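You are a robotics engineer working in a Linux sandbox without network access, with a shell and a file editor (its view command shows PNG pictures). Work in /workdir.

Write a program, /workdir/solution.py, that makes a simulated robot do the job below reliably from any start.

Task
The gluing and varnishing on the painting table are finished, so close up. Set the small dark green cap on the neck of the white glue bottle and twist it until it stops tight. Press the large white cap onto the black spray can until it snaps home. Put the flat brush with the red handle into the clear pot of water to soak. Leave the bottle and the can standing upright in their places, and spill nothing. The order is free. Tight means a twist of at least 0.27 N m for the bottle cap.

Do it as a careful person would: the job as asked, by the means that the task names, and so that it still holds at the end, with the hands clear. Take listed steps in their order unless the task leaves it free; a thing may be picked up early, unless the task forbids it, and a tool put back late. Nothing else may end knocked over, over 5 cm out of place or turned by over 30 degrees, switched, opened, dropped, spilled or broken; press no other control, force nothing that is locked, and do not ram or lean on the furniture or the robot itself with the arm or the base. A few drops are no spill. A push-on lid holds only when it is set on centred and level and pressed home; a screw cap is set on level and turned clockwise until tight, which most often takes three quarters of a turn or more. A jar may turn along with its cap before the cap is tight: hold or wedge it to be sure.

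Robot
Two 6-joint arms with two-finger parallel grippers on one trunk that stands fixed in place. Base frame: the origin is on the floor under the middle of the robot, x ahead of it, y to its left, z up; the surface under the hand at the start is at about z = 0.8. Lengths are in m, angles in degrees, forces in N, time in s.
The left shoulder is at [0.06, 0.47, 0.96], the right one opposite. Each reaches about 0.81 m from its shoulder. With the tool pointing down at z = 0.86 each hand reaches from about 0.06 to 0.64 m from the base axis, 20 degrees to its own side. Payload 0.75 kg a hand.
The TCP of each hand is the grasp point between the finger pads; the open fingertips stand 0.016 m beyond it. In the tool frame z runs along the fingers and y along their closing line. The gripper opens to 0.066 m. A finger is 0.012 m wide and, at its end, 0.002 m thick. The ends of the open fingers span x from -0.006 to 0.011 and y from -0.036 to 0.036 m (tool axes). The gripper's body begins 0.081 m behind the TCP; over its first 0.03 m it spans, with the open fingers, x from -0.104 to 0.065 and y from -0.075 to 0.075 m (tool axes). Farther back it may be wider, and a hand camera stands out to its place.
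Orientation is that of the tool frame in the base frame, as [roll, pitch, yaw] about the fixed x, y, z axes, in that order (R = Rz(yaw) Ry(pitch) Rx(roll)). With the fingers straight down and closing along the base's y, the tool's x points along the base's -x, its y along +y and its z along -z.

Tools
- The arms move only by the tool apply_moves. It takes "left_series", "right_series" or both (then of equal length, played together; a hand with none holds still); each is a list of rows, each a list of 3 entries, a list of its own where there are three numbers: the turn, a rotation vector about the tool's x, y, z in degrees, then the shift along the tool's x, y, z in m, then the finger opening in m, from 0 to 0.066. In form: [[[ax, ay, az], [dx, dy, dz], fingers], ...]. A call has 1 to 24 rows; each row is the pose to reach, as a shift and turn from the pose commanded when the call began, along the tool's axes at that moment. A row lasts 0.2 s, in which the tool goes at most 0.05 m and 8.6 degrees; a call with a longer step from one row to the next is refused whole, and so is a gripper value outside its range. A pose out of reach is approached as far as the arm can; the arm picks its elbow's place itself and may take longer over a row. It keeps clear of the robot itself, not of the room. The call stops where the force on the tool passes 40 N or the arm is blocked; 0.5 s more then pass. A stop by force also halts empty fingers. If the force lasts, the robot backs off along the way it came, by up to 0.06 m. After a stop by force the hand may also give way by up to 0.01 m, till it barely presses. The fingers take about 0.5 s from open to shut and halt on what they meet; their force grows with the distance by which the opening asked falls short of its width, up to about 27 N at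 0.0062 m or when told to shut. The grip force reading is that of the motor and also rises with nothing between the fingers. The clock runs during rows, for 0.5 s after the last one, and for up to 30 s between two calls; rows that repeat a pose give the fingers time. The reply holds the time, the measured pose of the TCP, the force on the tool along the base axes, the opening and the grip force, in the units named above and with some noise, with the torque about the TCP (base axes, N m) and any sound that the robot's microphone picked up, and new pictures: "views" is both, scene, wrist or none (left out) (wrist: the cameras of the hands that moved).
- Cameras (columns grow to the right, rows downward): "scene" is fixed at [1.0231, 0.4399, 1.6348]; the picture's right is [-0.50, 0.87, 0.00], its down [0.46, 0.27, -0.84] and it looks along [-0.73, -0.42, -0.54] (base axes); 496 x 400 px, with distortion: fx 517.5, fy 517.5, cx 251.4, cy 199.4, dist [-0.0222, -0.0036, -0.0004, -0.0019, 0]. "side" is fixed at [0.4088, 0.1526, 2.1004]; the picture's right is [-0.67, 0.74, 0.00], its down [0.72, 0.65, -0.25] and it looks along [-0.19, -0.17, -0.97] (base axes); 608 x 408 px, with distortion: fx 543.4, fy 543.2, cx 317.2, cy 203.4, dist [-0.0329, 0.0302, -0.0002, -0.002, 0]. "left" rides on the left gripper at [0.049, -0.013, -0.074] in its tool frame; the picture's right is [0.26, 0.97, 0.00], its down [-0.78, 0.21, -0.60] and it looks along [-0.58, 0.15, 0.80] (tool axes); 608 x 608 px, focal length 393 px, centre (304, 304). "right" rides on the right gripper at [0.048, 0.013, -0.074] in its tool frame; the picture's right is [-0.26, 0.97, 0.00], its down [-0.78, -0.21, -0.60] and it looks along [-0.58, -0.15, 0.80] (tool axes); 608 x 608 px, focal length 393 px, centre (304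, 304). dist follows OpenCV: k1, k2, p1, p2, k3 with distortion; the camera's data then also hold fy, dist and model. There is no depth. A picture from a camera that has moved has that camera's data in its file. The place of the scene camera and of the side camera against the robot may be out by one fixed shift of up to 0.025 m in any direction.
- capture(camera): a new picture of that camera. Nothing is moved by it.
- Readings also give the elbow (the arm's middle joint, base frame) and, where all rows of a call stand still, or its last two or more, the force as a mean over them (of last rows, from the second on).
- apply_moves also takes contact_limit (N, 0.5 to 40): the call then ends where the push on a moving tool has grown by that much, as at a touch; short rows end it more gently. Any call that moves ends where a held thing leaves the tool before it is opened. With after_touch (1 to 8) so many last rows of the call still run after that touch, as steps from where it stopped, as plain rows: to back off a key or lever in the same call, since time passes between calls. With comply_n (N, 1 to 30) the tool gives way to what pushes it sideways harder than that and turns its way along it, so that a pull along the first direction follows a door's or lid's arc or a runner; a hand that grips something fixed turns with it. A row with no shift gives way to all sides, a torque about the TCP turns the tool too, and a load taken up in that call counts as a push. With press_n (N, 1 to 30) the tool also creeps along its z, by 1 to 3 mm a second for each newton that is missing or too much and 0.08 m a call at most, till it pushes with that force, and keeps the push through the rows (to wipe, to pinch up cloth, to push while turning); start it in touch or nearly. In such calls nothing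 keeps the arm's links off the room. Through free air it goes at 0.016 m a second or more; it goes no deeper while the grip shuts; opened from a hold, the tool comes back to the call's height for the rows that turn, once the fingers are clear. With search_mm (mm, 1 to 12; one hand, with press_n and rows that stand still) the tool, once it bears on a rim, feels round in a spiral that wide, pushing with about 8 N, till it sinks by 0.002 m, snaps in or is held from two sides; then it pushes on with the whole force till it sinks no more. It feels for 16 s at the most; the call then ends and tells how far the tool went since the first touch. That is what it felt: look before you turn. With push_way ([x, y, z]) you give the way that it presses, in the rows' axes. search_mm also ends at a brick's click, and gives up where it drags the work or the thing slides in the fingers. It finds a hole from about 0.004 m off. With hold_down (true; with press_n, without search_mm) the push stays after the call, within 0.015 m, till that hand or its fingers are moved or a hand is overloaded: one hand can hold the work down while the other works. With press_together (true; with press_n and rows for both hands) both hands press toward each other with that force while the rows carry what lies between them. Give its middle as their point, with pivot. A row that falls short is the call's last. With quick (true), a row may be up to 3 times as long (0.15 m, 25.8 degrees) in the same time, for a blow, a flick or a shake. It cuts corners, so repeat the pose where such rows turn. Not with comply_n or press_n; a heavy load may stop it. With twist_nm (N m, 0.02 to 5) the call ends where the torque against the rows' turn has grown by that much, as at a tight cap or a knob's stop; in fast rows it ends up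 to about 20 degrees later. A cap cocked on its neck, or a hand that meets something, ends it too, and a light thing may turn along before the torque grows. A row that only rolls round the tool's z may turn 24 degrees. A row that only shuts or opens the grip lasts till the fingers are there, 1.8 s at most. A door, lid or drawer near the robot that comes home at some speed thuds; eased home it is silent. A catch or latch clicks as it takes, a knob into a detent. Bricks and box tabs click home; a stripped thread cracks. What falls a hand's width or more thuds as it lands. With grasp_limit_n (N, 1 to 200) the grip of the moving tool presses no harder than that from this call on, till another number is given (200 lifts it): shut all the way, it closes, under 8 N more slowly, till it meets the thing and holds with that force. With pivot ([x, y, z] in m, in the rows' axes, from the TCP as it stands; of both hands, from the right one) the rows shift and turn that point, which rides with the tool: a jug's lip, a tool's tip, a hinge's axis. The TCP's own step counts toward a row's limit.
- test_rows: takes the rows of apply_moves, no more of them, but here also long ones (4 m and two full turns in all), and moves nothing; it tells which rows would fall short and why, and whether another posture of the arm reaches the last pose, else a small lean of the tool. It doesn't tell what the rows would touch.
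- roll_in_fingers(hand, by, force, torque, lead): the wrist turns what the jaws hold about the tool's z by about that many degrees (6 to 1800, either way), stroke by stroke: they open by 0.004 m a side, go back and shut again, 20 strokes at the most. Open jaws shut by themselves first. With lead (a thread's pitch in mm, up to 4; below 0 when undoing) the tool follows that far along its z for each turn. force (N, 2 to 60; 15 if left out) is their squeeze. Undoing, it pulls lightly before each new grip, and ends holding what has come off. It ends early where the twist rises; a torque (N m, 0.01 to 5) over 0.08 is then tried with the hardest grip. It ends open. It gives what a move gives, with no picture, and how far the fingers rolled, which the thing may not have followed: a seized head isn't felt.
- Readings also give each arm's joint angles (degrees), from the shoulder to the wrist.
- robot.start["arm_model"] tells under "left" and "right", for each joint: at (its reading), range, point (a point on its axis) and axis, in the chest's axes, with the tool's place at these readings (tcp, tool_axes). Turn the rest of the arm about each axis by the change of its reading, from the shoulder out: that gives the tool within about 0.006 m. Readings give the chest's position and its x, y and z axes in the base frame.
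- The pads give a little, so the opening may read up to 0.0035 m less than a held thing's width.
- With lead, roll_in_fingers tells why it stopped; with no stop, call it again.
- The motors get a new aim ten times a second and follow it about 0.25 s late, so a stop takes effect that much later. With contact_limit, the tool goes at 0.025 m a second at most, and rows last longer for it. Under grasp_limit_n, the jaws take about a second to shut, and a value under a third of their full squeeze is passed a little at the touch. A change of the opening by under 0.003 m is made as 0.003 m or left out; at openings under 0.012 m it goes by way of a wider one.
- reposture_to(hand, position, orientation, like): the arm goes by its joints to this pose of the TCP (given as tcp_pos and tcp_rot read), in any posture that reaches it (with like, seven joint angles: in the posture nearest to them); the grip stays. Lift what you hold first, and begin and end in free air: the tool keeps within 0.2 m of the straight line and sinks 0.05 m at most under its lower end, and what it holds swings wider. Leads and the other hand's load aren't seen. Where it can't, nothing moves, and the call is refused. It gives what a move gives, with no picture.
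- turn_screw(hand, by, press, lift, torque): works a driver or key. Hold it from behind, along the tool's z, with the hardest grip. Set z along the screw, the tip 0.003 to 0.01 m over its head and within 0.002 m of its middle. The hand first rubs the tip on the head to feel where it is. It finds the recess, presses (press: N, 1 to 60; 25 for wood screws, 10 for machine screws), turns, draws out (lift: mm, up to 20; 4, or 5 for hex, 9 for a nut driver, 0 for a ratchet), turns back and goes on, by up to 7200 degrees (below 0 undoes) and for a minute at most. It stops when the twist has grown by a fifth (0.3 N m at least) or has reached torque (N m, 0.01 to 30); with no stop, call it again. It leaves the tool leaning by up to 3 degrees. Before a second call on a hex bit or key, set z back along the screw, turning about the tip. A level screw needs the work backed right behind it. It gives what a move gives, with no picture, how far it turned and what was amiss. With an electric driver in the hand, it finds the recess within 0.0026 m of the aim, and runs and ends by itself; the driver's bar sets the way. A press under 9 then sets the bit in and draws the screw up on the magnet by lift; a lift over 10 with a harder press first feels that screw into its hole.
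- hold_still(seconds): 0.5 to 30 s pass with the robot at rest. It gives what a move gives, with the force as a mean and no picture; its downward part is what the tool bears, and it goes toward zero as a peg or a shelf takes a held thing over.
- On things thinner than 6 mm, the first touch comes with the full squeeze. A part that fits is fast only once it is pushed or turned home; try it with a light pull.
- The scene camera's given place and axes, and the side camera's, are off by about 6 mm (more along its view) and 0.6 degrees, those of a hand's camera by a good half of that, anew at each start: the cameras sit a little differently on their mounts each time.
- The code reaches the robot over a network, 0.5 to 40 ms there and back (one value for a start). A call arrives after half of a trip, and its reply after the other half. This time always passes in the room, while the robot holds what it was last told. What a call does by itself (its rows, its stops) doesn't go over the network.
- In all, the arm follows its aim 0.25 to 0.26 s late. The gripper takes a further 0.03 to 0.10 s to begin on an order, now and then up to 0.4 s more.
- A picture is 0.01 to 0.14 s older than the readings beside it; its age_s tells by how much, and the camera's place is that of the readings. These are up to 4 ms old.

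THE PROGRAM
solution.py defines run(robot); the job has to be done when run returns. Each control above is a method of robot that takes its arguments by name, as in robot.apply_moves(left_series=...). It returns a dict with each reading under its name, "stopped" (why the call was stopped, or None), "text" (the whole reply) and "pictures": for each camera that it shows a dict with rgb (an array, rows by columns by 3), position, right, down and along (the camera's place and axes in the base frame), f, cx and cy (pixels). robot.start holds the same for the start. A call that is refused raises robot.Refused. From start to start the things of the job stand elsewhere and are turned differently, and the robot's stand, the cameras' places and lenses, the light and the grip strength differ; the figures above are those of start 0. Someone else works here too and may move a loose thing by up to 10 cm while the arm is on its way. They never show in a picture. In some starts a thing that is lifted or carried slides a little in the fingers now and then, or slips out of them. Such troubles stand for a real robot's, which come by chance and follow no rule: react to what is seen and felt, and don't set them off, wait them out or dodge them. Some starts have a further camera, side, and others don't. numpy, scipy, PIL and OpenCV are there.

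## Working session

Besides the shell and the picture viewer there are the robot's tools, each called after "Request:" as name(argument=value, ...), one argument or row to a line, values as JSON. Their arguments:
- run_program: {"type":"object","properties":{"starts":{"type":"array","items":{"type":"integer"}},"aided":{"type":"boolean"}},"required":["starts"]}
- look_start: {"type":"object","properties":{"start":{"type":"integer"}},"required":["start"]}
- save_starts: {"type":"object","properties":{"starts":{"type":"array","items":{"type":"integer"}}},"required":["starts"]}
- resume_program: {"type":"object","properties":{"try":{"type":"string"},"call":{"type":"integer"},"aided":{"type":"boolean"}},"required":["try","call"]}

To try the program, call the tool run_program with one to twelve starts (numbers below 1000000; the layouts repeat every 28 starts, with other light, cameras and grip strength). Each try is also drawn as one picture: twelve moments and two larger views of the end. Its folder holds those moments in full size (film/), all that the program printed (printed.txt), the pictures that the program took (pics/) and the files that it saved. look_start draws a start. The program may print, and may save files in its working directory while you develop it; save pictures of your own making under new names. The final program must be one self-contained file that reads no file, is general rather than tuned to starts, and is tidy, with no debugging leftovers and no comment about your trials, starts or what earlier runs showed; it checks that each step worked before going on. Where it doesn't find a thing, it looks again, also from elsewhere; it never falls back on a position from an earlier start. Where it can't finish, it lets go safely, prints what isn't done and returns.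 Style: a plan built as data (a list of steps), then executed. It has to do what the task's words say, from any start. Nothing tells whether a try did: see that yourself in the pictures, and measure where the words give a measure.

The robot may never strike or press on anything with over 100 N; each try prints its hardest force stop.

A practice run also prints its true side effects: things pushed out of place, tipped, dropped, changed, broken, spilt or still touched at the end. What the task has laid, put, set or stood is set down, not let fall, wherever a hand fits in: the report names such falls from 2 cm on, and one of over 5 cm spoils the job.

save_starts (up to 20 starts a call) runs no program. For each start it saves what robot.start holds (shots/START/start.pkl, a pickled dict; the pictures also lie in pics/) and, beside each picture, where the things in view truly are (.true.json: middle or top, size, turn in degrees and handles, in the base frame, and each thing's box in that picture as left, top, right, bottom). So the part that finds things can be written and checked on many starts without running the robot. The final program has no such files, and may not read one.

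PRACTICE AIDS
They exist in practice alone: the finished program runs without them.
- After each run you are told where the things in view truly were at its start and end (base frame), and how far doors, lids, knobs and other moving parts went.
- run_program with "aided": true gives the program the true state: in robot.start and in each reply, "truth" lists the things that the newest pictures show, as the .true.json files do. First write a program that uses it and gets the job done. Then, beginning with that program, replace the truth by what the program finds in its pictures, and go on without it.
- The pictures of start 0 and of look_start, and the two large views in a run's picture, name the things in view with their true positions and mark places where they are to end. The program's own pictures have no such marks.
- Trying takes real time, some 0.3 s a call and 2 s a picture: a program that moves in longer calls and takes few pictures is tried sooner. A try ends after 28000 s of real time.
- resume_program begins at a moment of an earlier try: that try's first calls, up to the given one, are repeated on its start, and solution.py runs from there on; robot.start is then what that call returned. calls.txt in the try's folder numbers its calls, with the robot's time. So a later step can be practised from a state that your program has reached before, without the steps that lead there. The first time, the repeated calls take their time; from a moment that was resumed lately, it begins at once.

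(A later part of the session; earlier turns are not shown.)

```bash
cd /workdir/dev; cat src/6_scene.py
```

```text
# ---------------------------------------------------------------- the scene

SURVEY = np.array([[72, 14, 50, -26, 114, -10], [52, -8, 90, -30, 102, -42],
                   [60, -28, 104, -28, 95, -62], [2, -30, 100, 25, 98, -85],
                   [10, 13, 58, 31, 108, -125], [28, 15, 55, 31, 112, 100],
                   [30, -20, 92, 0, 106, 45]], float)
PARKED = SURVEY[-1]
OTHER_ANGLES = np.array([[0, 0, 0, 0, 0, 0], [7, 0, 0, 0, -10, 25], [-7, 0, 0, 0, -10, -25]])
WORK_AREA = block((0.25, 0.55, -0.3, 0.3, 0), (0.25, 0.55, -0.3, 0.3, 0), 0.02)
GLIMPSED, SEEN, SURELY_SEEN = 0.3, 0.42, 0.55  # shares of an outline that have to lie on edges
SMALL_OPENING = 0.048  # for the bottle's neck, its cap and the brush
VANTAGE_SHIFTS = np.array([(x, y, z) for x in np.linspace(-0.15, 0.15, 13)
                           for y in np.linspace(-0.15, 0.15, 13) for z in (0.03, 0.06, 0.1, 0.14)])
VANTAGE_TURNS = [(yaw, pitch) for yaw in (0, 45, -45, 90, -90) for pitch in (0, 25, -25, 50, -50)]
SLIP = np.array([0.005, 0.001, 0.005, 1, 5, 1])  # how a thing may have shifted and turned in the jaws


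def has_moved(before, after, tolerance=0.008):
    step = before.offset_to(after)
    return np.linalg.norm(step[:3] * [1, 1, 0.5]) > tolerance or np.linalg.norm(step[3:]) > 5


class Thing:
    def __init__(self, name):
        self.name, self.shape = name, SHAPES[name]
        self.pose = None  # while it is held: where it is to be set down
        self.home = None  # where it was before the robot moved it
        self.on_table = True

    @property
    def spread(self):
        """How far it may be from where it was last seen."""
        return np.array([0.006, 0.006, 0.0015, 0, 0, 4 * (len(self.shape.yaws) > 1)])


class Scene:
    """Where the things and the arms are, and how to look for them and get to them."""

    def __init__(self, robot):
        self.robot = robot
        self.arms = self.left, self.right = Arm(robot, 'left'), Arm(robot, 'right')
        self.things = {name: Thing(name) for name in SHAPES}
        self.table_edge = None
        self.angles = cycle(OTHER_ANGLES)

    def bearer(self, thing):
        return next((arm for arm in self.arms if arm.held is thing), None)

    def pose_of(self, thing):
        arm = self.bearer(thing)
        return arm.pose @ arm.hold if arm else thing.pose

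    def cloud(self, thing):
        pose = self.pose_of(thing)
        return pose(thing.shape.points) if pose else WORK_AREA + UP * (TABLE + thing.shape.height)

    def others(self, *things):
        return [other for other in self.things.values() if other not in things]

    def partner(self, arm):
        return self.left if arm is self.right else self.right

    def nearest_arm(self, point):
        return min(self.arms, key=lambda arm: np.linalg.norm(point - arm.shoulder))

    def obstacles(self, arm, *spared, opening=None):
        """What is in an arm's way. The spared things do not count, be they held or not."""
        clouds = [self.cloud(thing) for thing in self.others(arm.held, *spared)]
        load = arm.load[:0] if arm.held in spared else arm.load
        return Obstacles(arm, clouds, self.partner(arm), opening or arm.width, load)

    def travel(self, arm, posture):
        arm.sweep(self.obstacles(arm).route(posture))

    def park(self, *arms):
        for arm in arms or self.arms:
            if np.abs(arm.q - PARKED).max() > 10:
                self.travel(arm, PARKED)

    # Looking

    def snap(self, arm):
        view = View(arm, self.robot.capture(camera=arm.name)['pictures'][arm.name])
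        view.cover_fingers()
        return view

    def unhidden(self, view, thing):
        """A copy of the view without what stands between the camera and a thing."""
        def distance(other):
            return np.linalg.norm((self.pose_of(other).p - view.pose.p)[:2])

        view, partner = copy(view), self.partner(view.arm)
        view.free = view.free.copy()
        for other in self.others(thing):
            pose = self.pose_of(other)
            if pose and not other.shape.clear and (other is view.arm.held or (
                    thing.pose and other.shape.height > 0.1 and distance(other) < distance(thing))):
                view.cover(other.shape.points, pose)
        if partner.opening == 0:
            for finger in both_fingers(FINGER, partner.width):
                view.cover(finger, partner.pose)
        return view

    def locate(self, thing, views):
        """Find a thing anywhere on the table; tell whether it was seen."""
        views = [self.unhidden(view, thing) for view in views]
        guesses = [guess for guess in candidates(thing.shape, views)
                   if guess.p[0] > self.table_edge and thing.shape.has_colour(views, guess)]
        for poses, needed in (([thing.pose] * bool(thing.pose), SURELY_SEEN),
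                              (guesses, SEEN), ([thing.pose] * bool(thing.pose), GLIMPSED)):
            pose, support = best_fit(fit_shape(thing.shape, pose, thing.spread, views) for pose in poses)
            if support >= needed:
                thing.pose = pose
                return True
        return False

    def spot(self, thing, view):
        """Look for a thing close to its place; tell whether it was seen."""
        pose, support = track(thing.shape, thing.pose, thing.spread, self.unhidden(view, thing))
        if support < (SURELY_SEEN if has_moved(thing.pose, pose) else SEEN):
            return False
        thing.pose = pose
        return True

    def confirm(self, arm, thing):
        """Make sure that a thing is still close to its place; tell how far it has shifted."""
        before = thing.pose
        if not self.spot(thing, self.snap(arm)):
            raise Trouble(f'the {thing.name} is not where it should be')
        return np.linalg.norm((thing.pose.p - before.p)[:2])

    def presence(self, thing, view, shape):
        """How well a view bears out that a thing of this shape stands in the thing's place."""
        pose, support = track(shape, thing.pose, thing.spread / 3, self.unhidden(view, thing))
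        return 0.0 if has_moved(thing.pose, pose) else support

    def look_around(self):
        """Views of the table from both hands, at new angles each time."""
        views, angles = [], next(self.angles)
        for arm in self.arms:
            self.park(self.partner(arm))
            for posture in SURVEY + angles:
                self.travel(arm, posture)
                views.append(self.snap(arm))
        self.park()
        return views

    def locate_all(self, views):
        """Bring the places of all things on the table up to date; return those that were seen."""
        return [thing for thing in self.others(self.left.held, self.right.held)
                if thing.on_table and self.locate(thing, views)]

    def survey(self):
        """Look at the table from all sides, calibrate the arms and find the things."""
        views = [View(arm, self.robot.start['pictures'][arm.name]) for arm in self.arms]
        views += self.look_around()
        for arm in self.arms:
            calibrate_camera(arm, [view for view in views if view.arm is arm])
        for view in views:
            view.cover_fingers()
        calibrate_joints(self.arms, views)
        self.table_edge = table_edge(views)
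        self.locate_all(views)

    def search(self, things):
        """Look all over the table once more for these things."""
        seen = self.locate_all(self.look_around())
        missing = [thing.name for thing in things if thing.on_table and thing not in seen]
        if missing:
            raise Trouble('did not find the ' + ' and the '.join(missing))

    def vantage(self, arm, thing, move):
        """A posture close to a move's start from which the hand's camera sees the top of a thing."""
        mask = View(arm, self.robot.start['pictures'][arm.name])
        mask.cover_fingers(arm.width)
        mask.cover(arm.load, mask.tool)
        goal = move.poses[0]
        top = thing.pose(np.vstack([points[::3] for points, _ in thing.shape.marks
                                    if points[0, 2] > thing.shape.height - 0.045]))
        options = []
        for yaw, pitch in VANTAGE_TURNS:
            R = turn('z', yaw) @ goal.R @ turn('y', pitch)
            pixels = mask.project((top - goal.p - VANTAGE_SHIFTS[:, None]) @ R, mask.tool)
            shares = mask.look_up(mask.free, pixels).mean(1)
            costs = (0.15 * (1 - shares) + 0.2 * np.linalg.norm(VANTAGE_SHIFTS, axis=1)
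                     + 2e-4 * abs(yaw) + 5e-4 * abs(pitch))
            options += [(cost, [Pose(goal.p + shift, R), goal])
                        for cost, shift in zip(costs[shares > 0.5], VANTAGE_SHIFTS[shares > 0.5])]
        return self.obstacles(arm).choose(options, move.posture).posture

    def approach(self, arm, thing, plan):
        """Go close to a thing and make sure of its place.

        plan() gives the move to be made there. Its poses are returned in the thing's frame: those
        of the tool or, if the hand holds something, those of its load.
        """
        searches, partner = 0, self.partner(arm)
        for _ in range(5):
            move, before, hold = plan(), thing.pose, arm.hold if arm.held else Pose()
            self.travel(arm, self.vantage(arm, thing, move))
            view = self.snap(arm)
            slid = arm.held and self.check_hold(arm, view)
            if not self.spot(thing, view):
                searches += 1
                if searches > 1 or partner.opening == 0:
                    break
                self.search([thing])
            elif not slid and not has_moved(before, thing.pose):
                return [before.inverse() @ pose @ hold for pose in move.poses]
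        raise Trouble(f'could not make sure where the {thing.name} is')

    # Handling

    def close_on(self, arm, thing, plan, opening):
        """Close the jaws on a thing. plan() gives the poses that lead up to the grasp."""
        if arm.opening != opening:
            arm.jaws(opening)
        *lead, short, grasp = self.approach(arm, thing, plan)
        for pose in (*lead, short):
            arm.reach(thing.pose @ pose, 0.5)
        self.confirm(arm, thing)
        arm.reach(thing.pose @ short, 0.3, 0.0007)
        arm.reach(thing.pose @ grasp, 0.25)
        arm.jaws(0.0)
        if not -0.008 < arm.width - thing.shape.width_at(grasp) < 0.005:
            raise Trouble(f'the jaws missed the {thing.name}')

    def pick_up(self, arm, thing, plan, opening, height=0.025):
        self.close_on(arm, thing, plan, opening)
        arm.held, arm.hold = thing, arm.pose.inverse() @ thing.pose
        arm.reach(arm.pose.shifted(height * UP), 0.4)
        self.check_hold(arm, self.snap(arm))

    def check_hold(self, arm, view):
        """See how the held thing sits in the jaws now; tell whether it has slid."""
        shape = arm.held.shape
        (pose, support), tilted = (
            best_fit(track(shape, view.tool, SLIP * [k, 1, k, 1, k * give, 1], view, arm.hold)
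                     for k in (1, 2.5)) for give in (0.02, 1))
        if tilted[1] > support and angle_between(tilted[0].axis, pose.axis) > shape.false_tilt:
            pose, support = tilted
        if support < SEEN or arm.is_empty():
            raise Trouble(f'the {arm.held.name} does not sit properly in the jaws')
        before, arm.hold = arm.hold, view.tool.inverse() @ pose
        return has_moved(before, arm.hold, 0.004)

    def deliver(self, arm, thing, plan):
        """Take the held thing to another one, by way of the two poses that plan() gives."""
        for _ in range(3):
            above, goal = self.approach(arm, thing, plan)
            arm.reach(thing.pose @ above @ arm.hold.inverse(), 0.6)
            view = self.snap(arm)
            if self.check_hold(arm, view):
                continue
            in_sight = self.unhidden(view, thing).trace(thing.shape.outline, thing.pose)[0]
            if len(in_sight) < 100 or self.presence(thing, view, thing.shape) > GLIMPSED:
                return arm.reach(thing.pose @ goal @ arm.hold.inverse(), 0.3, 0.0007)
        raise Trouble(f'could not line the {arm.held.name} up with the {thing.name}')

    def set_down(self, arm):
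        """Lower the held thing to its place on the table and let go of it."""
        thing, place = arm.held, arm.held.pose
        with suppress(Trouble):
            self.check_hold(arm, self.snap(arm))
        arm.reach(place.shifted(0.003 * UP) @ arm.hold.inverse(), 0.4)
        arm.slide(arm.pose.shifted(-0.005 * UP), 0.15)
        self.let_go(arm, way=UP)
        thing.pose = place

    def let_go(self, arm, distance=0.04, way=None):
        """Open the jaws and draw the fingers back, along their length unless a way is given."""
        start = arm.pose
        if arm.held:
            arm.held.pose = start @ arm.hold
        arm.held = None
        arm.jaws(SMALL_OPENING if arm.width < 0.035 else FULLY_OPEN)
        way = -start.axis if way is None else way
        for inward in (0, 0.4, 1):
            goal = start.shifted(distance * (way + inward * unit(arm.shoulder - start.p)))
            if arm.line(arm.q, goal) is not None:
                return arm.reach(goal, 0.3, 0.005)

    def put_back(self, arm):
        """Take the held thing out of where it is and set it down where it came from."""
        goal = arm.held.pose @ arm.hold.inverse()
        if np.linalg.norm((goal.p - arm.pose.p)[:2]) > 0.02:
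            with suppress(Trouble):
                for _ in range(7):
                    if self.obstacles(arm).clearance([arm.q], 0.03) < 0.015:
                        arm.reach(arm.pose.shifted(0.02 * UP), 0.4)
            move = self.obstacles(arm).choose([(0, [goal.shifted(0.04 * UP), goal])], least=0)
            self.travel(arm, move.posture)
        self.set_down(arm)

    def make_safe(self):
        """Empty both hands without dropping anything, and take them out of the way."""
        for arm in sorted(self.arms, key=lambda arm: -arm.pose.p[2]):
            if arm.held and not arm.is_empty():
                with suppress(Trouble):
                    self.put_back(arm)
            if arm.held and not arm.is_empty():
                with suppress(Trouble):
                    arm.lower_to_touch()
            if arm.is_empty():
                arm.held = None
            if arm.opening == 0 or self.obstacles(arm).clearance([arm.q]) < 0.015:
                self.let_go(arm, 0.06)
        self.park()
```

```bash
cd /workdir/dev; cat src/7_job.py src/8_plan.py
```

```text
# ---------------------------------------------------------------- the job

CAN_RIM, CAP_SEAT, CAP_TIGHT = 0.189, 0.148, 0.143  # heights of the caps' lower edges when they are on
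CAP_GRIP = 0.02  # the tool's height over the bottle cap's lower edge
NECK_SHIFTS = [0 * UP, *turn('z', [0, 120, 240, 60, 180, 300]) @ [0.002, 0, 0]]  # where the neck may be
BRUSH_LEANS = (20, 25, 12)
WRIST_BENT_BACK = [0, 0, 0, 0, -40, 0]
STROKE = 288  # how far the wrist rolls in one go
TIGHT = 0.27  # N m
SPOT_SHIFTS = sorted((np.array([x, y, 0]) * 0.02 for x in range(-13, 8) for y in range(-13, 11)),
                     key=np.linalg.norm)


def from_above(arm, point, tilts=(0,)):
    """Ways for a hand to come down on a point: their costs and tool axes."""
    outward = bearing(point - arm.shoulder)
    return [(2e-4 * tilt + 4e-5 * abs(angle), pointing(outward + angle, tilt))
            for tilt in tilts for angle in range(-150, 151, 10)]


def brush_grasps(places, tilts):
    """Grasps across the lying brush, in its own frame, with their costs."""
    return [(2e-4 * abs(tilt - 25) + 0.1 * abs(x - places[0]),
             Pose([x, 0, Brush.height / 2], pointing(0, tilt, roll)) @ Pose(-PAD_TIP))
            for x in places for tilt in tilts for roll in (0, 180)]


def leaning_brush(lean, ahead, height):
    """The pose, in a pot's frame, of a brush that leans back with its tip so far ahead of the middle."""
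    R = turn('y', 90 - lean)
    return Pose([ahead, 0, height] - R @ Brush.TIP, R)


def placing(arm, R, point):
    """The tool pose, with axes close to R, at which the held thing stands level on a point."""
    R = swing(R @ arm.hold.axis, UP) @ R
    return Pose(point - R @ arm.hold.p, R)


def backward(pose):
    """The level direction of the hand's camera side."""
    return unit(np.cross(pose.R[:, 1], -UP))


def best_arm(arms, plan):
    """The arm for which plan(arm) finds the best move, or None."""
    scores = {}
    for arm in arms:
        with suppress(Trouble):
            scores[arm] = plan(arm).score
    return max(scores, key=scores.get, default=None)


class Job(Scene):
    def __init__(self, robot):
        super().__init__(robot)
        self.can, self.can_cap, self.bottle, self.bottle_cap, self.pot, self.brush = (
            self.things[name] for name in ('can', 'can cap', 'bottle', 'bottle cap', 'pot', 'brush'))
        self.twister = None  # the arm that screws the bottle cap on
        self.is_tight = False

    # Moving a thing to where there is room to work on it

    def is_on_table(self, thing, shift):
        """Whether a thing can be shifted so without coming close to the table's edge."""
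        return shift[0] >= min(0, self.table_edge + 0.015 - self.cloud(thing)[:, 0].min())

    def low_way(self, arm, thing, spot):
        """Shifts that take a thing to a spot, just above the table."""
        obstacles, shift = self.obstacles(arm, thing), (spot - thing.pose.p) * [1, 1, 0]
        cloud = thing.pose(thing.shape.points[::3])
        room = min(0.012, 0.8 * obstacles.gaps(cloud).min())
        for height, bend in ((0.012, 0), (0.012, 0.05), (0.012, -0.05), (0.04, 0),
                             (0.012, 0.1), (0.012, -0.1)):
            middle = shift / 2 + bend * unit(np.cross(UP, shift))
            way = [height * UP, height * UP + middle, height * UP + shift, shift]
            if (self.is_on_table(thing, np.minimum(middle, shift))
                    and obstacles.gaps(cloud + polyline(way, 0.01)[0][:, None]).min() > room):
                return way
        raise Trouble(f'there is no clear way for the {thing.name}')

    def plan_carry(self, arm, thing, spot):
        """A grasp with which the brush or the bottle can be carried to a spot."""
        if thing is self.brush:
            grasps = [(cost, thing.pose @ grasp)
                      for cost, grasp in brush_grasps((-0.05, 0.015, 0.045), range(-40, 41, 20))]
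        else:
            top = thing.pose.p + UP * (thing.shape.height - 0.007)
            grasps = [(cost, Pose(top, R) @ Pose(-PAD_END))
                      for cost, R in from_above(arm, top, (0, 12, 24, 36, 48))]
        way = [0.025 * UP, 0 * UP, *self.low_way(arm, thing, spot)]
        options = [(cost, [grasp.shifted(shift) for shift in way]) for cost, grasp in grasps]
        move = self.obstacles(arm, thing, opening=SMALL_OPENING).choose(options)
        return replace(move, poses=move.poses[:2])

    def carry(self, arm, thing, spot):
        self.pick_up(arm, thing, lambda: self.plan_carry(arm, thing, spot), SMALL_OPENING, 0.012)
        thing.home = thing.home or thing.pose
        for shift in self.low_way(arm, thing, spot)[:-1]:
            arm.reach(thing.pose.shifted(shift) @ arm.hold.inverse(), 0.4)
        thing.pose = Pose([*spot[:2], thing.pose.p[2]], thing.pose.R)
        self.set_down(arm)
        self.confirm(arm, thing)

    def make_room(self, thing, suits, arms):
        """Unless suits(room) holds where a thing is, carry it to the nearest spot where it does."""
        here = thing.pose

        def suits_at(shift, room):
            thing.pose = here.shifted(shift)
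            suitable, thing.pose = suits(room), here
            return suitable

        if suits(0.012):
            return
        for room, farthest in ((0.018, 0.15), (0.014, 0.3), (LEAST_ROOM, 0.3)):
            for shift in SPOT_SHIFTS:
                if (np.linalg.norm(shift) <= farthest and self.is_on_table(thing, shift)
                        and suits_at(shift, room)):
                    if not shift.any():
                        return
                    carrier = best_arm(arms, lambda arm: self.plan_carry(arm, thing, here.p + shift))
                    if carrier:
                        return self.carry(carrier, thing, here.p + shift)
        raise Trouble(f'there is no spot with room to work on the {thing.name}')

    # Both caps

    def offer_cap(self, arm, vessel, height):
        """Bring the held cap, level and centred, down to a height on its vessel."""
        def plan():
            tilt = turn('y', np.degrees(np.arcsin(arm.hold.axis[0])))
            points = [vessel.pose.p + UP * z for z in (vessel.shape.height + 0.015, height)]
            options = [(cost, [placing(arm, R @ tilt, point) for point in points])
                       for cost, R in from_above(arm, vessel.pose.p)]
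            return self.obstacles(arm, vessel).choose(options)

        self.deliver(arm, vessel, plan)

    @staticmethod
    def depth(arm, vessel):
        """The height of the held cap's lower edge on its vessel."""
        return (arm.pose @ arm.hold).p[2] - vessel.pose.p[2]

    def leave_cap(self, arm, vessel, height):
        """Let go of the cap and see that it stays on. It is part of the vessel from then on."""
        cap, place = arm.held, arm.held.pose
        capped = vessel.shape.with_cap(cap.shape, height)
        arm.press(1, 5)
        self.let_go(arm, 0.05, UP)
        del self.things[cap.name]
        view = self.snap(arm)
        if self.presence(vessel, view, capped) < max(SEEN, self.presence(vessel, view, vessel.shape)):
            self.things[cap.name], cap.pose = cap, place
            raise Trouble(f'the {cap.name} did not stay on')
        vessel.shape, cap.on_table = capped, False

    # The spray can

    def take_can_cap(self):
        """The cap is nearly as wide as the jaws, so they sweep onto it from the side."""
        arm, cap = self.nearest_arm(self.can_cap.pose.p), self.can_cap
        over_can = self.can.pose.p + UP * 0.33
        for tilt in range(0, 61, 10):
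            posture = arm.solve(Pose(over_can, pointing(bearing(over_can - arm.shoulder), tilt)))
            if posture is not None and arm.at_ease(posture):
                break

        def plan():
            point, options = cap.pose.p + UP * 0.042, []
            for cost, R in from_above(arm, point, [tilt, tilt + 15, tilt + 30]):
                grasp = Pose(point, R) @ Pose(-PAD_MIDDLE)
                beside = grasp.shifted(0.03 * backward(grasp))
                options.append((cost, [beside.shifted(0.04 * UP), beside, grasp]))
            return self.obstacles(arm, cap, opening=FULLY_OPEN).choose(options)

        self.pick_up(arm, cap, plan, FULLY_OPEN)

    def press_can_cap(self):
        arm = self.bearer(self.can_cap)
        arm.reports = ''
        self.offer_cap(arm, self.can, CAN_RIM + 0.008)
        arm.press_until(lambda: 'snap' in arm.reports or self.depth(arm, self.can) < CAN_RIM - 0.012,
                        range(2, 25, 2))
        if 'snap' not in arm.reports:
            raise Trouble('the can cap did not snap home')
        self.leave_cap(arm, self.can, CAN_RIM)

    # The brush

    def plan_dip(self, arm, hold, leans=BRUSH_LEANS, step=5):
        """The brush goes in at the pot's middle and ends leaning away from the hand."""
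        pot, options = self.pot, []
        for angle, lean in product(range(-150, 151, step), leans):
            frame = Pose(pot.pose.p, turn('z', bearing(arm.shoulder - pot.pose.p) + angle))
            stances = (leaning_brush(lean, 0, pot.shape.height + 0.02),
                       leaning_brush(lean, (lean - 5) / 1000, 0.011))
            options.append((6e-5 * abs(angle) + 1e-3 * abs(lean - leans[0]),
                            [frame @ stance @ hold.inverse() for stance in stances]))
        return self.obstacles(arm, self.brush, opening=SMALL_OPENING).choose(options)

    def dipping_grasps(self, arm):
        """The grasps on the handle with which this arm can dip the brush."""
        options = []
        for cost, grasp in brush_grasps((-0.05, -0.065), range(0, 51, 10)):
            with suppress(Trouble):
                room = self.plan_dip(arm, grasp.inverse(), BRUSH_LEANS[:1], 15).room
                options.append((cost + max(AMPLE_ROOM - room, 0), grasp))
        return options

    def take_brush(self):
        brush, grasps = self.brush, {arm: self.dipping_grasps(arm) for arm in self.arms}

        def plan(arm, room=LEAST_ROOM):
            options = [(cost, [(brush.pose @ grasp).shifted(0.025 * UP), brush.pose @ grasp])
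                       for cost, grasp in grasps[arm]]
            return self.obstacles(arm, brush, opening=SMALL_OPENING).choose(options, least=room)

        self.make_room(brush, lambda room: best_arm(self.arms, lambda arm: plan(arm, room)), self.arms)
        arm = best_arm(self.arms, plan) or self.nearest_arm(brush.pose.p)
        self.park(self.partner(arm))
        self.pick_up(arm, brush, lambda: plan(arm), SMALL_OPENING, 0.04)

    def dip_brush(self):
        arm, brush = self.bearer(self.brush), self.brush
        self.deliver(arm, self.pot, lambda: self.plan_dip(arm, arm.hold))
        self.let_go(arm, 0.06)
        frame = Pose(self.pot.pose.p, turn('z', bearing(brush.pose.R[:, 0])))
        view, spread = self.snap(arm), np.array([0.003, 0.003, 0.002, 2, 2, 12])
        pose, support = track(brush.shape, frame, spread, view, leaning_brush(31, 0.036, 0.006))
        if support < GLIMPSED or not brush.shape.has_colour([view], pose):
            raise Trouble('the brush does not stand in the pot')
        brush.pose, brush.on_table = pose, False

    # The glue bottle

    def plan_cap_grasp(self, arm):
        point = self.bottle_cap.pose.p + UP * CAP_GRIP
        options = [(cost, [Pose(point + 0.02 * UP, R), Pose(point, R)])
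                   for cost, R in from_above(arm, point)]
        return self.obstacles(arm, self.bottle_cap, opening=SMALL_OPENING).choose(options)

    def plan_side_grasp(self, arm, least=LEAST_ROOM):
        point, options = self.bottle.pose.p + UP * 0.078, []
        for angle in range(-40, 41, 8):
            grasp = Pose(point, pointing(bearing(point - arm.shoulder) + angle, 82))
            grasp = grasp @ Pose(-PAD_MIDDLE + [0, 0, 0.004])
            options.append((1e-4 * abs(angle), [grasp @ Pose([0, 0, -0.06]), grasp]))
        obstacles = self.obstacles(arm, self.bottle, self.bottle_cap, opening=FULLY_OPEN)
        return obstacles.choose(options, WRIST_BENT_BACK, least)

    def plan_screwing(self, arm):
        """Come down on the cap with the wrist wound up and with room for a whole stroke."""
        point = self.bottle.pose.p + UP * (CAP_SEAT + CAP_GRIP)
        R = pointing(bearing(point - arm.shoulder), 0, -STROKE / 2 - 6)
        poses = [Pose(point + 0.025 * UP, R)] + [Pose(point, R @ turn('z', roll))
                                                 for roll in np.linspace(0, STROKE + 12, 4)]
        move = self.obstacles(arm, self.bottle, opening=SMALL_OPENING).choose([(0, poses)])
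        return replace(move, poses=poses[:2])

    def bring_bottle(self):
        """Have the bottle stand where one hand can hold it while the other screws the cap on."""
        arm = self.twister = self.nearest_arm(self.bottle.pose.p)

        def suits(room):
            with suppress(Trouble):
                self.plan_side_grasp(self.partner(arm), room)
                return self.plan_screwing(arm).room > room and (
                    not self.bottle_cap.on_table or self.plan_cap_grasp(arm).room > room)

        self.make_room(self.bottle, suits, [arm])

    def take_bottle_cap(self):
        arm = self.twister
        self.pick_up(arm, self.bottle_cap, lambda: self.plan_cap_grasp(arm), SMALL_OPENING)

    def set_bottle_cap(self):
        arm, bottle = self.twister, self.bottle
        self.offer_cap(arm, bottle, bottle.shape.height + 0.003)
        centred = arm.pose
        for shift in NECK_SHIFTS:
            arm.reach(centred.shifted(shift), 0.3, 0.0007)
            if arm.press_until(lambda: self.depth(arm, bottle) < CAP_SEAT + 0.004, (2, 3, 4)):
                return self.leave_cap(arm, bottle, CAP_SEAT)
            arm.reach(centred.shifted(shift + 0.003 * UP), 0.3)
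        raise Trouble('the bottle cap did not slip over the neck')

    def hold_bottle(self):
        arm = self.partner(self.twister)
        self.close_on(arm, self.bottle, lambda: self.plan_side_grasp(arm), FULLY_OPEN)

    def screw_bottle_cap(self):
        """Turn the cap stroke by stroke until it is tight. The pads slip before the thread can suffer."""
        arm, twists = self.twister, []
        self.close_on(arm, self.bottle, lambda: self.plan_screwing(arm), SMALL_OPENING)
        start = arm.pose
        for stroke in range(1, 6):
            for _ in range(8):
                arm.press(5, 4, arm.clockwise(STROKE / 8))
                if self.partner(arm).is_empty():
                    raise Trouble('the bottle gave way while its cap was turned')
                twists.append(arm.moment[2])
                friction = min(np.median(twists), 0.15)
                if twists[-1] - friction > TIGHT + 0.05:
                    arm.press(5, 3, arm.clockwise(12))
                    self.bottle.shape = SHAPES['bottle'].with_cap(SHAPES['bottle cap'], CAP_TIGHT)
                    self.is_tight = True
                    return
            arm.jaws(SMALL_OPENING)
            arm.roll(-STROKE)
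            arm.reach(start.shifted(-0.002 * min(stroke, 2) * UP), 0.3, 0.001)
            arm.jaws(0.0)
        raise Trouble('the bottle cap did not get tight')

    def release_bottle(self):
        self.let_go(self.twister)
        self.let_go(self.partner(self.twister), 0.07)
        self.confirm(self.twister, self.bottle)

    def return_bottle(self):
        if self.bottle.home and has_moved(self.bottle.home, self.bottle.pose, 0.015):
            if not (self.is_tight or self.bottle_cap.on_table):
                raise Trouble('the bottle cannot be carried by a loose cap')
            self.park(self.partner(self.twister))
            self.carry(self.twister, self.bottle, self.bottle.home.p)


# ---------------------------------------------------------------- the plan

@dataclass
class Task:
    goal: str
    things: list  # whose places have to be known
    steps: list
    after: str = ''  # a goal that has to be reached first


SURVEYED, CAP_SET = 'survey the table', 'set the green cap on the glue bottle'
HANDS_CLEAR = Task('take the hands clear', [], [Job.park])
PLAN = [
    Task(SURVEYED, [], [Job.survey]),
    Task('press the white cap onto the spray can', ['can', 'can cap'],
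         [Job.take_can_cap, Job.press_can_cap], after=SURVEYED),
    HANDS_CLEAR,
    Task('put the brush into the pot', ['pot', 'brush'], [Job.take_brush, Job.dip_brush], after=SURVEYED),
    HANDS_CLEAR,
    Task(CAP_SET, ['bottle', 'bottle cap'],
         [Job.bring_bottle, Job.take_bottle_cap, Job.set_bottle_cap], after=SURVEYED),
    Task('twist the green cap tight', ['bottle'],
         [Job.hold_bottle, Job.screw_bottle_cap, Job.release_bottle], after=CAP_SET),
    Task('put the glue bottle back in its place', ['bottle'], [Job.return_bottle], after=SURVEYED),
    HANDS_CLEAR,
]
ATTEMPTS = 4


def carry_out(job, task):
    """Run a task's steps. After trouble, empty the hands, look at the table afresh and begin again."""
    things = [job.things[name] for name in task.things]
    for attempt in range(ATTEMPTS):
        try:
            if things and (attempt or not all(thing.pose for thing in things)):
                job.search(things)
            for step in task.steps:
                step(job)
            return True
        except (Trouble, job.robot.Refused) as trouble:
            print(f'Trouble while trying to {task.goal}: {trouble}.')
        try:
            job.make_safe()
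        except (Trouble, job.robot.Refused) as trouble:
            print(f'Trouble while backing off: {trouble}.')
    return False


def run(robot):
    job, undone = Job(robot), []
    for task in PLAN:
        if task.after in undone or not carry_out(job, task):
            undone.append(task.goal)
    print('Not done: ' + '; '.join(undone) + '.' if undone else 'The painting table is closed up.')
```

```bash
cd /workdir/dev; cat full.py dbg.py t6.py e1.py ed.py build.py; grep -n "def route" -A32 src_old3/2_arm.py; ls
```

```text
import sys; sys.path.insert(0,'/workdir/dev')
import dbg,robo
def run(robot):
    robo.ATTEMPTS=3
    r=dbg.Proxy(robot); dbg.hook(r); dbg.guard(r,lambda:robo.run(r))
"""dev hooks: logs estimates against the truth, checkpoints"""
import robo,pickle,os,time,traceback,numpy as np,cv2
from robo import *
from harness import Proxy
NM={'bottle':'glue bottle','bottle cap':'bottle cap','can':'spray can','can cap':'spray can cap','pot':'brush pot','brush':'small brush'}
def tr(r,name):
    t=r.truth.get(NM[name]); return t and (t['centre'],t.get('yaw'),t.get('tilt'))
def hook(r):
    last={}
    bf=robo.best_fit
    def best_fit(fits):
        o=bf(fits); last['fit']=o; return o
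    robo.best_fit=best_fit
    loc=Scene.locate
    def locate(s,thing,views):
        b=thing.pose; ok=loc(s,thing,views); p,sup=last['fit']; t=tr(r,thing.name)
        r.say('LOCATE',thing.name,len(views),ok,'sup',round(sup,2),'p',p and p.p,'moved',b and p and np.round((p.p-b.p)*1e3,1),'err',t and p and np.round((p.p[:2]-t[0][:2])*1e3,1))
        return ok
    Scene.locate=locate
    sp=Scene.spot
    def spot(s,thing,view):
        b=thing.pose; ok=sp(s,thing,view); p,sup=last['fit']; t=tr(r,thing.name)
        r.say('locate',thing.name,1,ok,'sup',round(sup,2),'p',p.p,'moved',np.round((p.p-b.p)*1e3,1),'err',t and np.round((p.p[:2]-t[0][:2])*1e3,1))
        overlay(r,view,thing.shape,p,'loc_'+thing.name)
        return ok
    Scene.spot=spot
    ch=Scene.check_hold
    def check_hold(s,arm,view):
        b=arm.hold; n=arm.held.name; sh=arm.held.shape
        try: return ch(s,arm,view)
        finally:
            p,sup=last['fit']; h=view.tool.inverse()@p
            r.say('hold',n,'sup',round(sup,2),'p',np.round(h.p*1e3,1),'change',np.round((h.p-b.p)*1e3,1),np.round(to_rotvec(h.R@b.R.T),1),'w',arm.width,'truth',tr(r,n))
            overlay(r,view,sh,p,'hold_'+n)
    Scene.check_hold=check_hold
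    pr=Scene.presence
    def presence(s,thing,view,shape):
        o=pr(s,thing,view,shape); r.say('presence',thing.name,'' if shape is thing.shape else 'capped',round(o,2),tr(r,thing.name)); overlay(r,view,shape,last['fit'][0],'pres_'+thing.name+'c'*(shape is not thing.shape)); return o
    Scene.presence=presence
    ps=Arm.press
    def press(s,*a,**k):
        o=ps(s,*a,**k); r.say('press',a[:2],'p',s.pose.p,'F',s.force,'Mz',s.moment[2],'q6',round(s.q[5])); return o
    Arm.press=press
    def wrap(f):
        def g(J):
            r.say('=====',f.__name__,r.last['time_s']); save(r,J,False)
            try: return f(J)
            except Exception as e: r.say('!!!!!',repr(e)); raise
            finally:
                if f.__name__=='dip_brush' and 'fit' in last: r.say('brush fit',last['fit'][1],last['fit'][0].p,tr(r,'brush'))
        return g
    for t in {id(t):t for t in PLAN}.values(): t.steps=[wrap(f) for f in t.steps]
    Scene.make_safe=wrap(Scene.make_safe)
    sn=Scene.snap
    def snap(s,arm):
        last['view']=sn(s,arm); return last['view']
    Scene.snap=snap
    re=Arm.reach
    def reach(s,goal,*a,**k):
        n=r.n; o=re(s,goal,*a,**k); e=goal.offset_to(s.pose)
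        r.say('reach',s.name,goal.p,'calls',r.n-n,'err',np.round(e[:3]*1e3,1),np.round(e[3:],1),'q',np.round(s.q)); return o
    Arm.reach=reach
    rp=Arm.reposture
    def reposture(s,q):
        q0=s.q; t=r.last['time_s']
        try: rp(s,q)
        finally: r.say('reposture',s.name,np.round(q0),'->',np.round(q),'err',np.round(s.q-q,1),'dt',r.last['time_s']-t)
    Arm.reposture=reposture
    jw=Arm.jaws
    def jaws(s,o,**k):
        jw(s,o,**k); r.say('jaws',s.name,o,'->',s.width,'at',s.pose.p)
    Arm.jaws=jaws
def overlay(r,v,sh,pose,tag):
    im=v.rgb[...,::-1].copy(); im[v.free==0]=im[v.free==0]//2+np.uint8([60,0,0])
    uv=v.project(sh.outline((pose.inverse()@v.pose).p)[0],pose)
    for u in uv.clip(-1e4,1e4): cv2.circle(im,tuple(int(k) for k in np.rint(u*8)),9,(0,0,255),-1,cv2.LINE_AA,3)
    os.makedirs('ov',exist_ok=True); cv2.imwrite('ov/%03d_%s.jpg'%(r.n,tag.replace(' ','_')),im)
def save(r,S,say=True):
    S.robot=None; an=S.angles; S.angles=None
    for x in S.arms: x.robot=None
    pickle.dump((S,r.n,r.start,r.truth),open('ck_%03d.pkl'%r.n,'wb')); S.robot=r; S.angles=an
    for x in S.arms: x.robot=r
    if say: r.say('checkpoint',r.n)
def restore(r,f):
    S,r.n,r.start,r.truth=pickle.load(open(f,'rb')); S.robot=r; S.angles=cycle(OTHER_ANGLES); next(S.angles)
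    for x in S.arms: x.robot=r
    return S
def state(r,a,*names):
    r.say('   ',a.name,'p',a.pose.p,'F',a.force,'M',a.moment,'w',a.width,'q6',round(a.q[5],1),*[tr(r,n) for n in names])
def guard(r,f):
    try: f()
    except Exception: r.say(traceback.format_exc())
    r.say('END',r.last['time_s'],'grip',max(l.get('left_grasp_force',0) for l in r.log),max(l.get('right_grasp_force',0) for l in r.log))
    r.save()
from rv import *
import sys
def diag(ob,q):
    a=ob.arm; tool,links=a.frames([q])[0],a.link_points([q]); body,ends=tool(HAND_BODY),tool(ob.ends)
    return np.round([1e3*r.min() for r in (ob.gaps(body),ob.gaps(ends),ob.gaps(links,LINK_RADIUS),ob.headroom(body),ob.headroom(ends),ob.headroom(links)-LINK_RADIUS)])
for run,n in (('33',265),('42',276),('42',102),('50',118)):
    J=pickle.load(open(f'/workdir/runs/029_start{run}/ck_{n:03d}.pkl','rb'))[0]; a=J.right
    print(run,n,a.q.round(),'w',a.width,'left',J.left.q.round(),{k:t.pose.p[:2].round(3).tolist() for k,t in J.things.items()})
    ob=J.obstacles(a); print(diag(ob,a.q))
    for s in np.linspace(0,1,11): print('   ',diag(ob,a.q+(PARKED-a.q)*s))
import sys; sys.path.insert(0,'/workdir/dev')
import dbg,robo
from dbg import *
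def run(robot):
    r=dbg.Proxy(robot); dbg.hook(r)
    def go():
        J=restore(r,'/workdir/runs/029_start42/ck_033.pkl'); a=J.right; cap=J.can_cap; home=cap.pose
        def look():
            v=J.snap(a); p,s=track(cap.shape,cap.pose,cap.spread*[2,2,.5,1,1,1],J.unhidden(v,cap)); cap.pose=p; return tr(r,'can cap')
        first=True
        for tilt,head,side,pace in ((45,22,0,.25),(45,22,0,1),(45,22,0,2.5),(45,30,0,.25),(45,30,0,1),(45,30,0,2.5),(45,38,0,.25),(45,38,0,1),(45,38,0,2.5),(45,30,1.5,2.5),(45,30,-1.5,2.5),(30,26,0,2.5),(30,26,2,2.5),(30,26,-2,2.5),(15,34,1,2.5),(15,34,-1,2.5)):
            def G():
                p=cap.pose.p*[1,1,0]+UP*.842
                return Pose(p,pointing(head,tilt))@Pose(-PAD_MIDDLE)
            b=backward(G()); lat=G().R[:,1]*.001*side
            if first: J.travel(a,a.solve(G().shifted(.04*b+.06*UP))); first=False
            a.reach(G().shifted(.035*b),.5); t0=look()
            a.reach(G().shifted(.035*b+lat),.3,.0007); g=G().shifted(lat)
            a.slide(g,pace); e=g.offset_to(a.pose); t1=look(); d=(np.array(t1[0])-t0[0])*1e3
            r.say('**',tilt,head,side,pace,'pushed',round(-d@b,1),'lat',round(d@g.R[:,1],1),'yaw',t0[1],t1[1],'tilt',t1[2],'hand err',e[:3]*1e3)
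            a.jaws(0.); w=a.width; a.reach(a.pose.shifted((home.p-cap.pose.p)*[1,1,0]+.002*UP),.5); a.jaws(FULLY_OPEN); cap.pose=home; t1=look()
            a.slide(a.pose.shifted(.04*b),pace); t2=look(); r.say('**      w',w,'exit drag',round((np.array(t2[0])-t1[0])@b*1e3,1))
    dbg.guard(r,go)
def sub(f,a,b,n=1):
    s=open('/workdir/dev/src/'+f).read(); assert s.count(a)>=1,(f,a); s=s.replace(a,b) if n==0 else s.replace(a,b,n); open('/workdir/dev/src/'+f,'w').write(s)
def between(f,a,b,new):
    """replace from the start of a up to the start of b"""
    s=open('/workdir/dev/src/'+f).read(); i=s.index(a); j=s.index(b,i+1) if b else len(s); open('/workdir/dev/src/'+f,'w').write(s[:i]+new+s[j:])
import glob,sys
src=''.join(open(f).read() for f in sorted(glob.glob('/workdir/dev/src/*.py')))
open('/workdir/dev/robo.py','w').write(src)
if len(sys.argv)>1 and sys.argv[1]=='final': open('/workdir/solution.py','w').write(src)
347:    def route(self, goal):
348-        """A path of postures from the present one to goal that keeps well clear between its ends."""
349-        def raised(q, rise, inward):
350-            """The posture with the arm lifted at the shoulder and folded a little."""
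351-            return np.clip(q + [0, -rise - inward, inward, 0, rise, 0], JOINT_LOW, JOINT_HIGH)
352-
353-        ends = np.array([self.arm.q, goal])
354-        at_ends = self.clearance(ends) - 0.003
355-        detours = [[]] + [[raised(q, rise, inward) for q in postures]
356-                          for rise in (8, 16, 28, 40) for inward in (0, 20)
357-                          for postures in ([ends.mean(0)], ends)]
358-        for wanted in (0.035, 0.02, 0.01):
359-            for detour in detours:
360-                stops = [ends[0], *detour, goal]
361-                path = np.vstack([np.linspace(a, b, int(np.abs(b - a).max() / 3) + 2)
362-                                  for a, b in zip(stops, stops[1:])])
363-                away = np.abs(path[:, None] - ends).max(2)
364-                needed = np.minimum(wanted, (at_ends + 0.02 * wanted * away).min(1))
365-                if all(np.all(self.clearance(path[::k], stride=k) >= needed[::k]) for k in (4, 1)):
366-                    return path
367-        raise Trouble(f'the {self.arm.name} arm has no clear way')
368-
369-
370-def camera_pose(picture):
371-    axes = np.array([picture['right'], picture['down'], picture['along']], float).T
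372-    return Pose(picture['position'], Rotation.from_matrix(axes).as_matrix())
373-
374-
__pycache__
an1.py
an2.py
an3.py
an4.py
an5.py
an6.py
br.py
build.py
cal0.py
cx.py
cx2.py
cx3.py
data.py
dbg.py
e1.py
ed.py
edge.py
ev1.py
ev2.py
ev3.py
fing.py
fing2.py
fing3.py
finger.pkl
fs.py
full.py
harness.py
k1.txt
k2.txt
kin.py
last.py
lay.py
lg.py
lib0.py
lib1.py
mo.py
montage.py
mos.py
off.py
opt1.py
ov.py
p1.py
plan_test.py
prof.py
prof2.py
rep.py
rf.py
robo.py
robo_026.py
rv.py
sfm.py
src
src_old1
src_old2
src_old3
t1.py
t2.py
t3.py
t4.py
t5.py
t6.py
tomo.py
```

```bash
cd /workdir/dev; cat fs.py; cat harness.py; cat rv.py; cd ../runs; grep -h -o "[^\"]\{0,200\}robot's body[^\"]\{0,200\}" 033_start*/dev.txt | cut -c1-420 | head -20
```

```text
import pickle,re,sys,glob,numpy as np
np.set_printoptions(suppress=True,linewidth=200)
for d in sorted(glob.glob('/workdir/runs/'+sys.argv[1]+'*')):
    L=open(d+'/dev.txt').read().split('\n'); log={l['n']:l for l in pickle.load(open(d+'/log.pkl','rb'))}
    for i,l in enumerate(L):
        if '!!!!!' in l and 'fell short' in l:
            n=int(l.split()[0]); a='left' if 'left' in l else 'right'; print('##',d[-11:],l)
            print('   ',L[i-1][:230])
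            for k in (n-2,n-1,n):
                e=log[k]
                if a+'_tcp_pos' in e: print('   ',k,e['call'],len(e['kw'].get(a+'_series',[])),e['time_s'],e[a+'_tcp_pos'],np.delete(e[a+'_joint angles'],2).round())
import pickle,time,numpy as np
class Proxy:
    """logs every call; dev only"""
    def __init__(s,robot):
        s._r=robot; s.start=robot.start; s.Refused=robot.Refused; s.log=[]; s.n=0; s.out=open('dev.txt','w'); s.truth={}; s.last=robot.start
        s.keep('start',{},robot.start)
    def say(s,*a):
        print('%3d'%s.n,*[np.round(x,4).tolist() if isinstance(x,np.ndarray) else round(float(x),4) if isinstance(x,float) else x for x in a],file=s.out,flush=True)
    def keep(s,name,kw,r):
        e={k:v for k,v in r.items() if k not in('pictures',)}
        e['pictures']={c:{k:v for k,v in p.items() if k!='rgb'} for c,p in r.get('pictures',{}).items()}
        e['call']=name; e['n']=s.n; e['kw']=kw; s.log.append(e)
        for t in r.get('truth') or []: s.truth[t['name']]=t
    def save(s): pickle.dump(s.log,open('log.pkl','wb'))
    def __getattr__(s,name):
        f=getattr(s._r,name)
        def call(**kw):
            try: r=f(**kw)
            except s.Refused as e: s.say('REFUSED',name,str(e)); raise
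            s.n+=1; s.keep(name,kw,r)
            if 'left_tcp_pos' in r: s.last=r
            keys=('time_s','tcp_pos','tcp_rot','wrist_force','mean force','moment','gripper_width','grasp_force','joint angles','elbow','chest','joints allow','taken','stops so far')
            x=[l for l in r['text'].split('\n') if not any(k in l.split(':')[0] for k in keys)]
            if x and name!='capture': s.say('   >>',name,x)
            return r
        return call
"""views of a dev run, with the calibration of its checkpoint"""
from dbg import *
import glob,json,re
from PIL import Image
def views(run,ck=None,only=None):
    run='/workdir/runs/'+run; log=pickle.load(open(run+'/log.pkl','rb'))
    J=pickle.load(open(ck or sorted(glob.glob(run+'/ck_*.pkl'))[0],'rb'))[0]
    fs=sorted(f for f in glob.glob(run+'/pics/*.png') if not f.split('/')[-1].startswith('000')); V={}; k=0
    for l in log:
        if 'left_tcp_pos' in l:
            for a in J.arms: a.read(l)
        if l['call']=='capture':
            k+=1
            if only is not None and l['n'] not in only: continue
            (c,p),=l['pictures'].items(); p=dict(p,rgb=np.array(Image.open(fs[k-1]).convert('RGB')))
            v=View(getattr(J,c),p); v.cover_fingers(); v.truth={t['name']:t for t in l.get('truth') or []}; V[l['n']]=v
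    return J,V
right hand out of reach, approached as far as the arm can: row 9 (row 9: the arm would meet the robot's body; short by 0.012 m and 3.0 degrees)
right hand out of reach, approached as far as the arm can: row 17 (row 17: the arm would meet the robot's body; short by 0.021 m and 2.0 degrees)
right hand out of reach, approached as far as the arm can: row 3 (row 3: the arm would meet the robot's body; short by 0.004 m and 2.0 degrees)
right hand out of reach, approached as far as the arm can: row 18 (row 18: the arm would meet the robot's body; short by 0.0 m and 0.0 degrees)
right hand out of reach, approached as far as the arm can: row 1 (row 1: the arm would meet the robot's body; short by 0.0 m and 0.0 degrees)
right hand out of reach, approached as far as the arm can: row 18 (row 18: the arm would meet the robot's body; short by 0.014 m and 1.0 degrees)
right hand out of reach, approached as far as the arm can: row 18 (row 18: the arm would meet the robot's body; short by 0.012 m and 1.0 degrees)
right hand out of reach, approached as far as the arm can: row 19 (row 19: the arm would meet the robot's body; short by 0.015 m and 2.0 degrees)
right hand out of reach, approached as far as the arm can: row 24 (row 24: the arm would meet the robot's body; short by 0.031 m and 6.0 degrees)
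```

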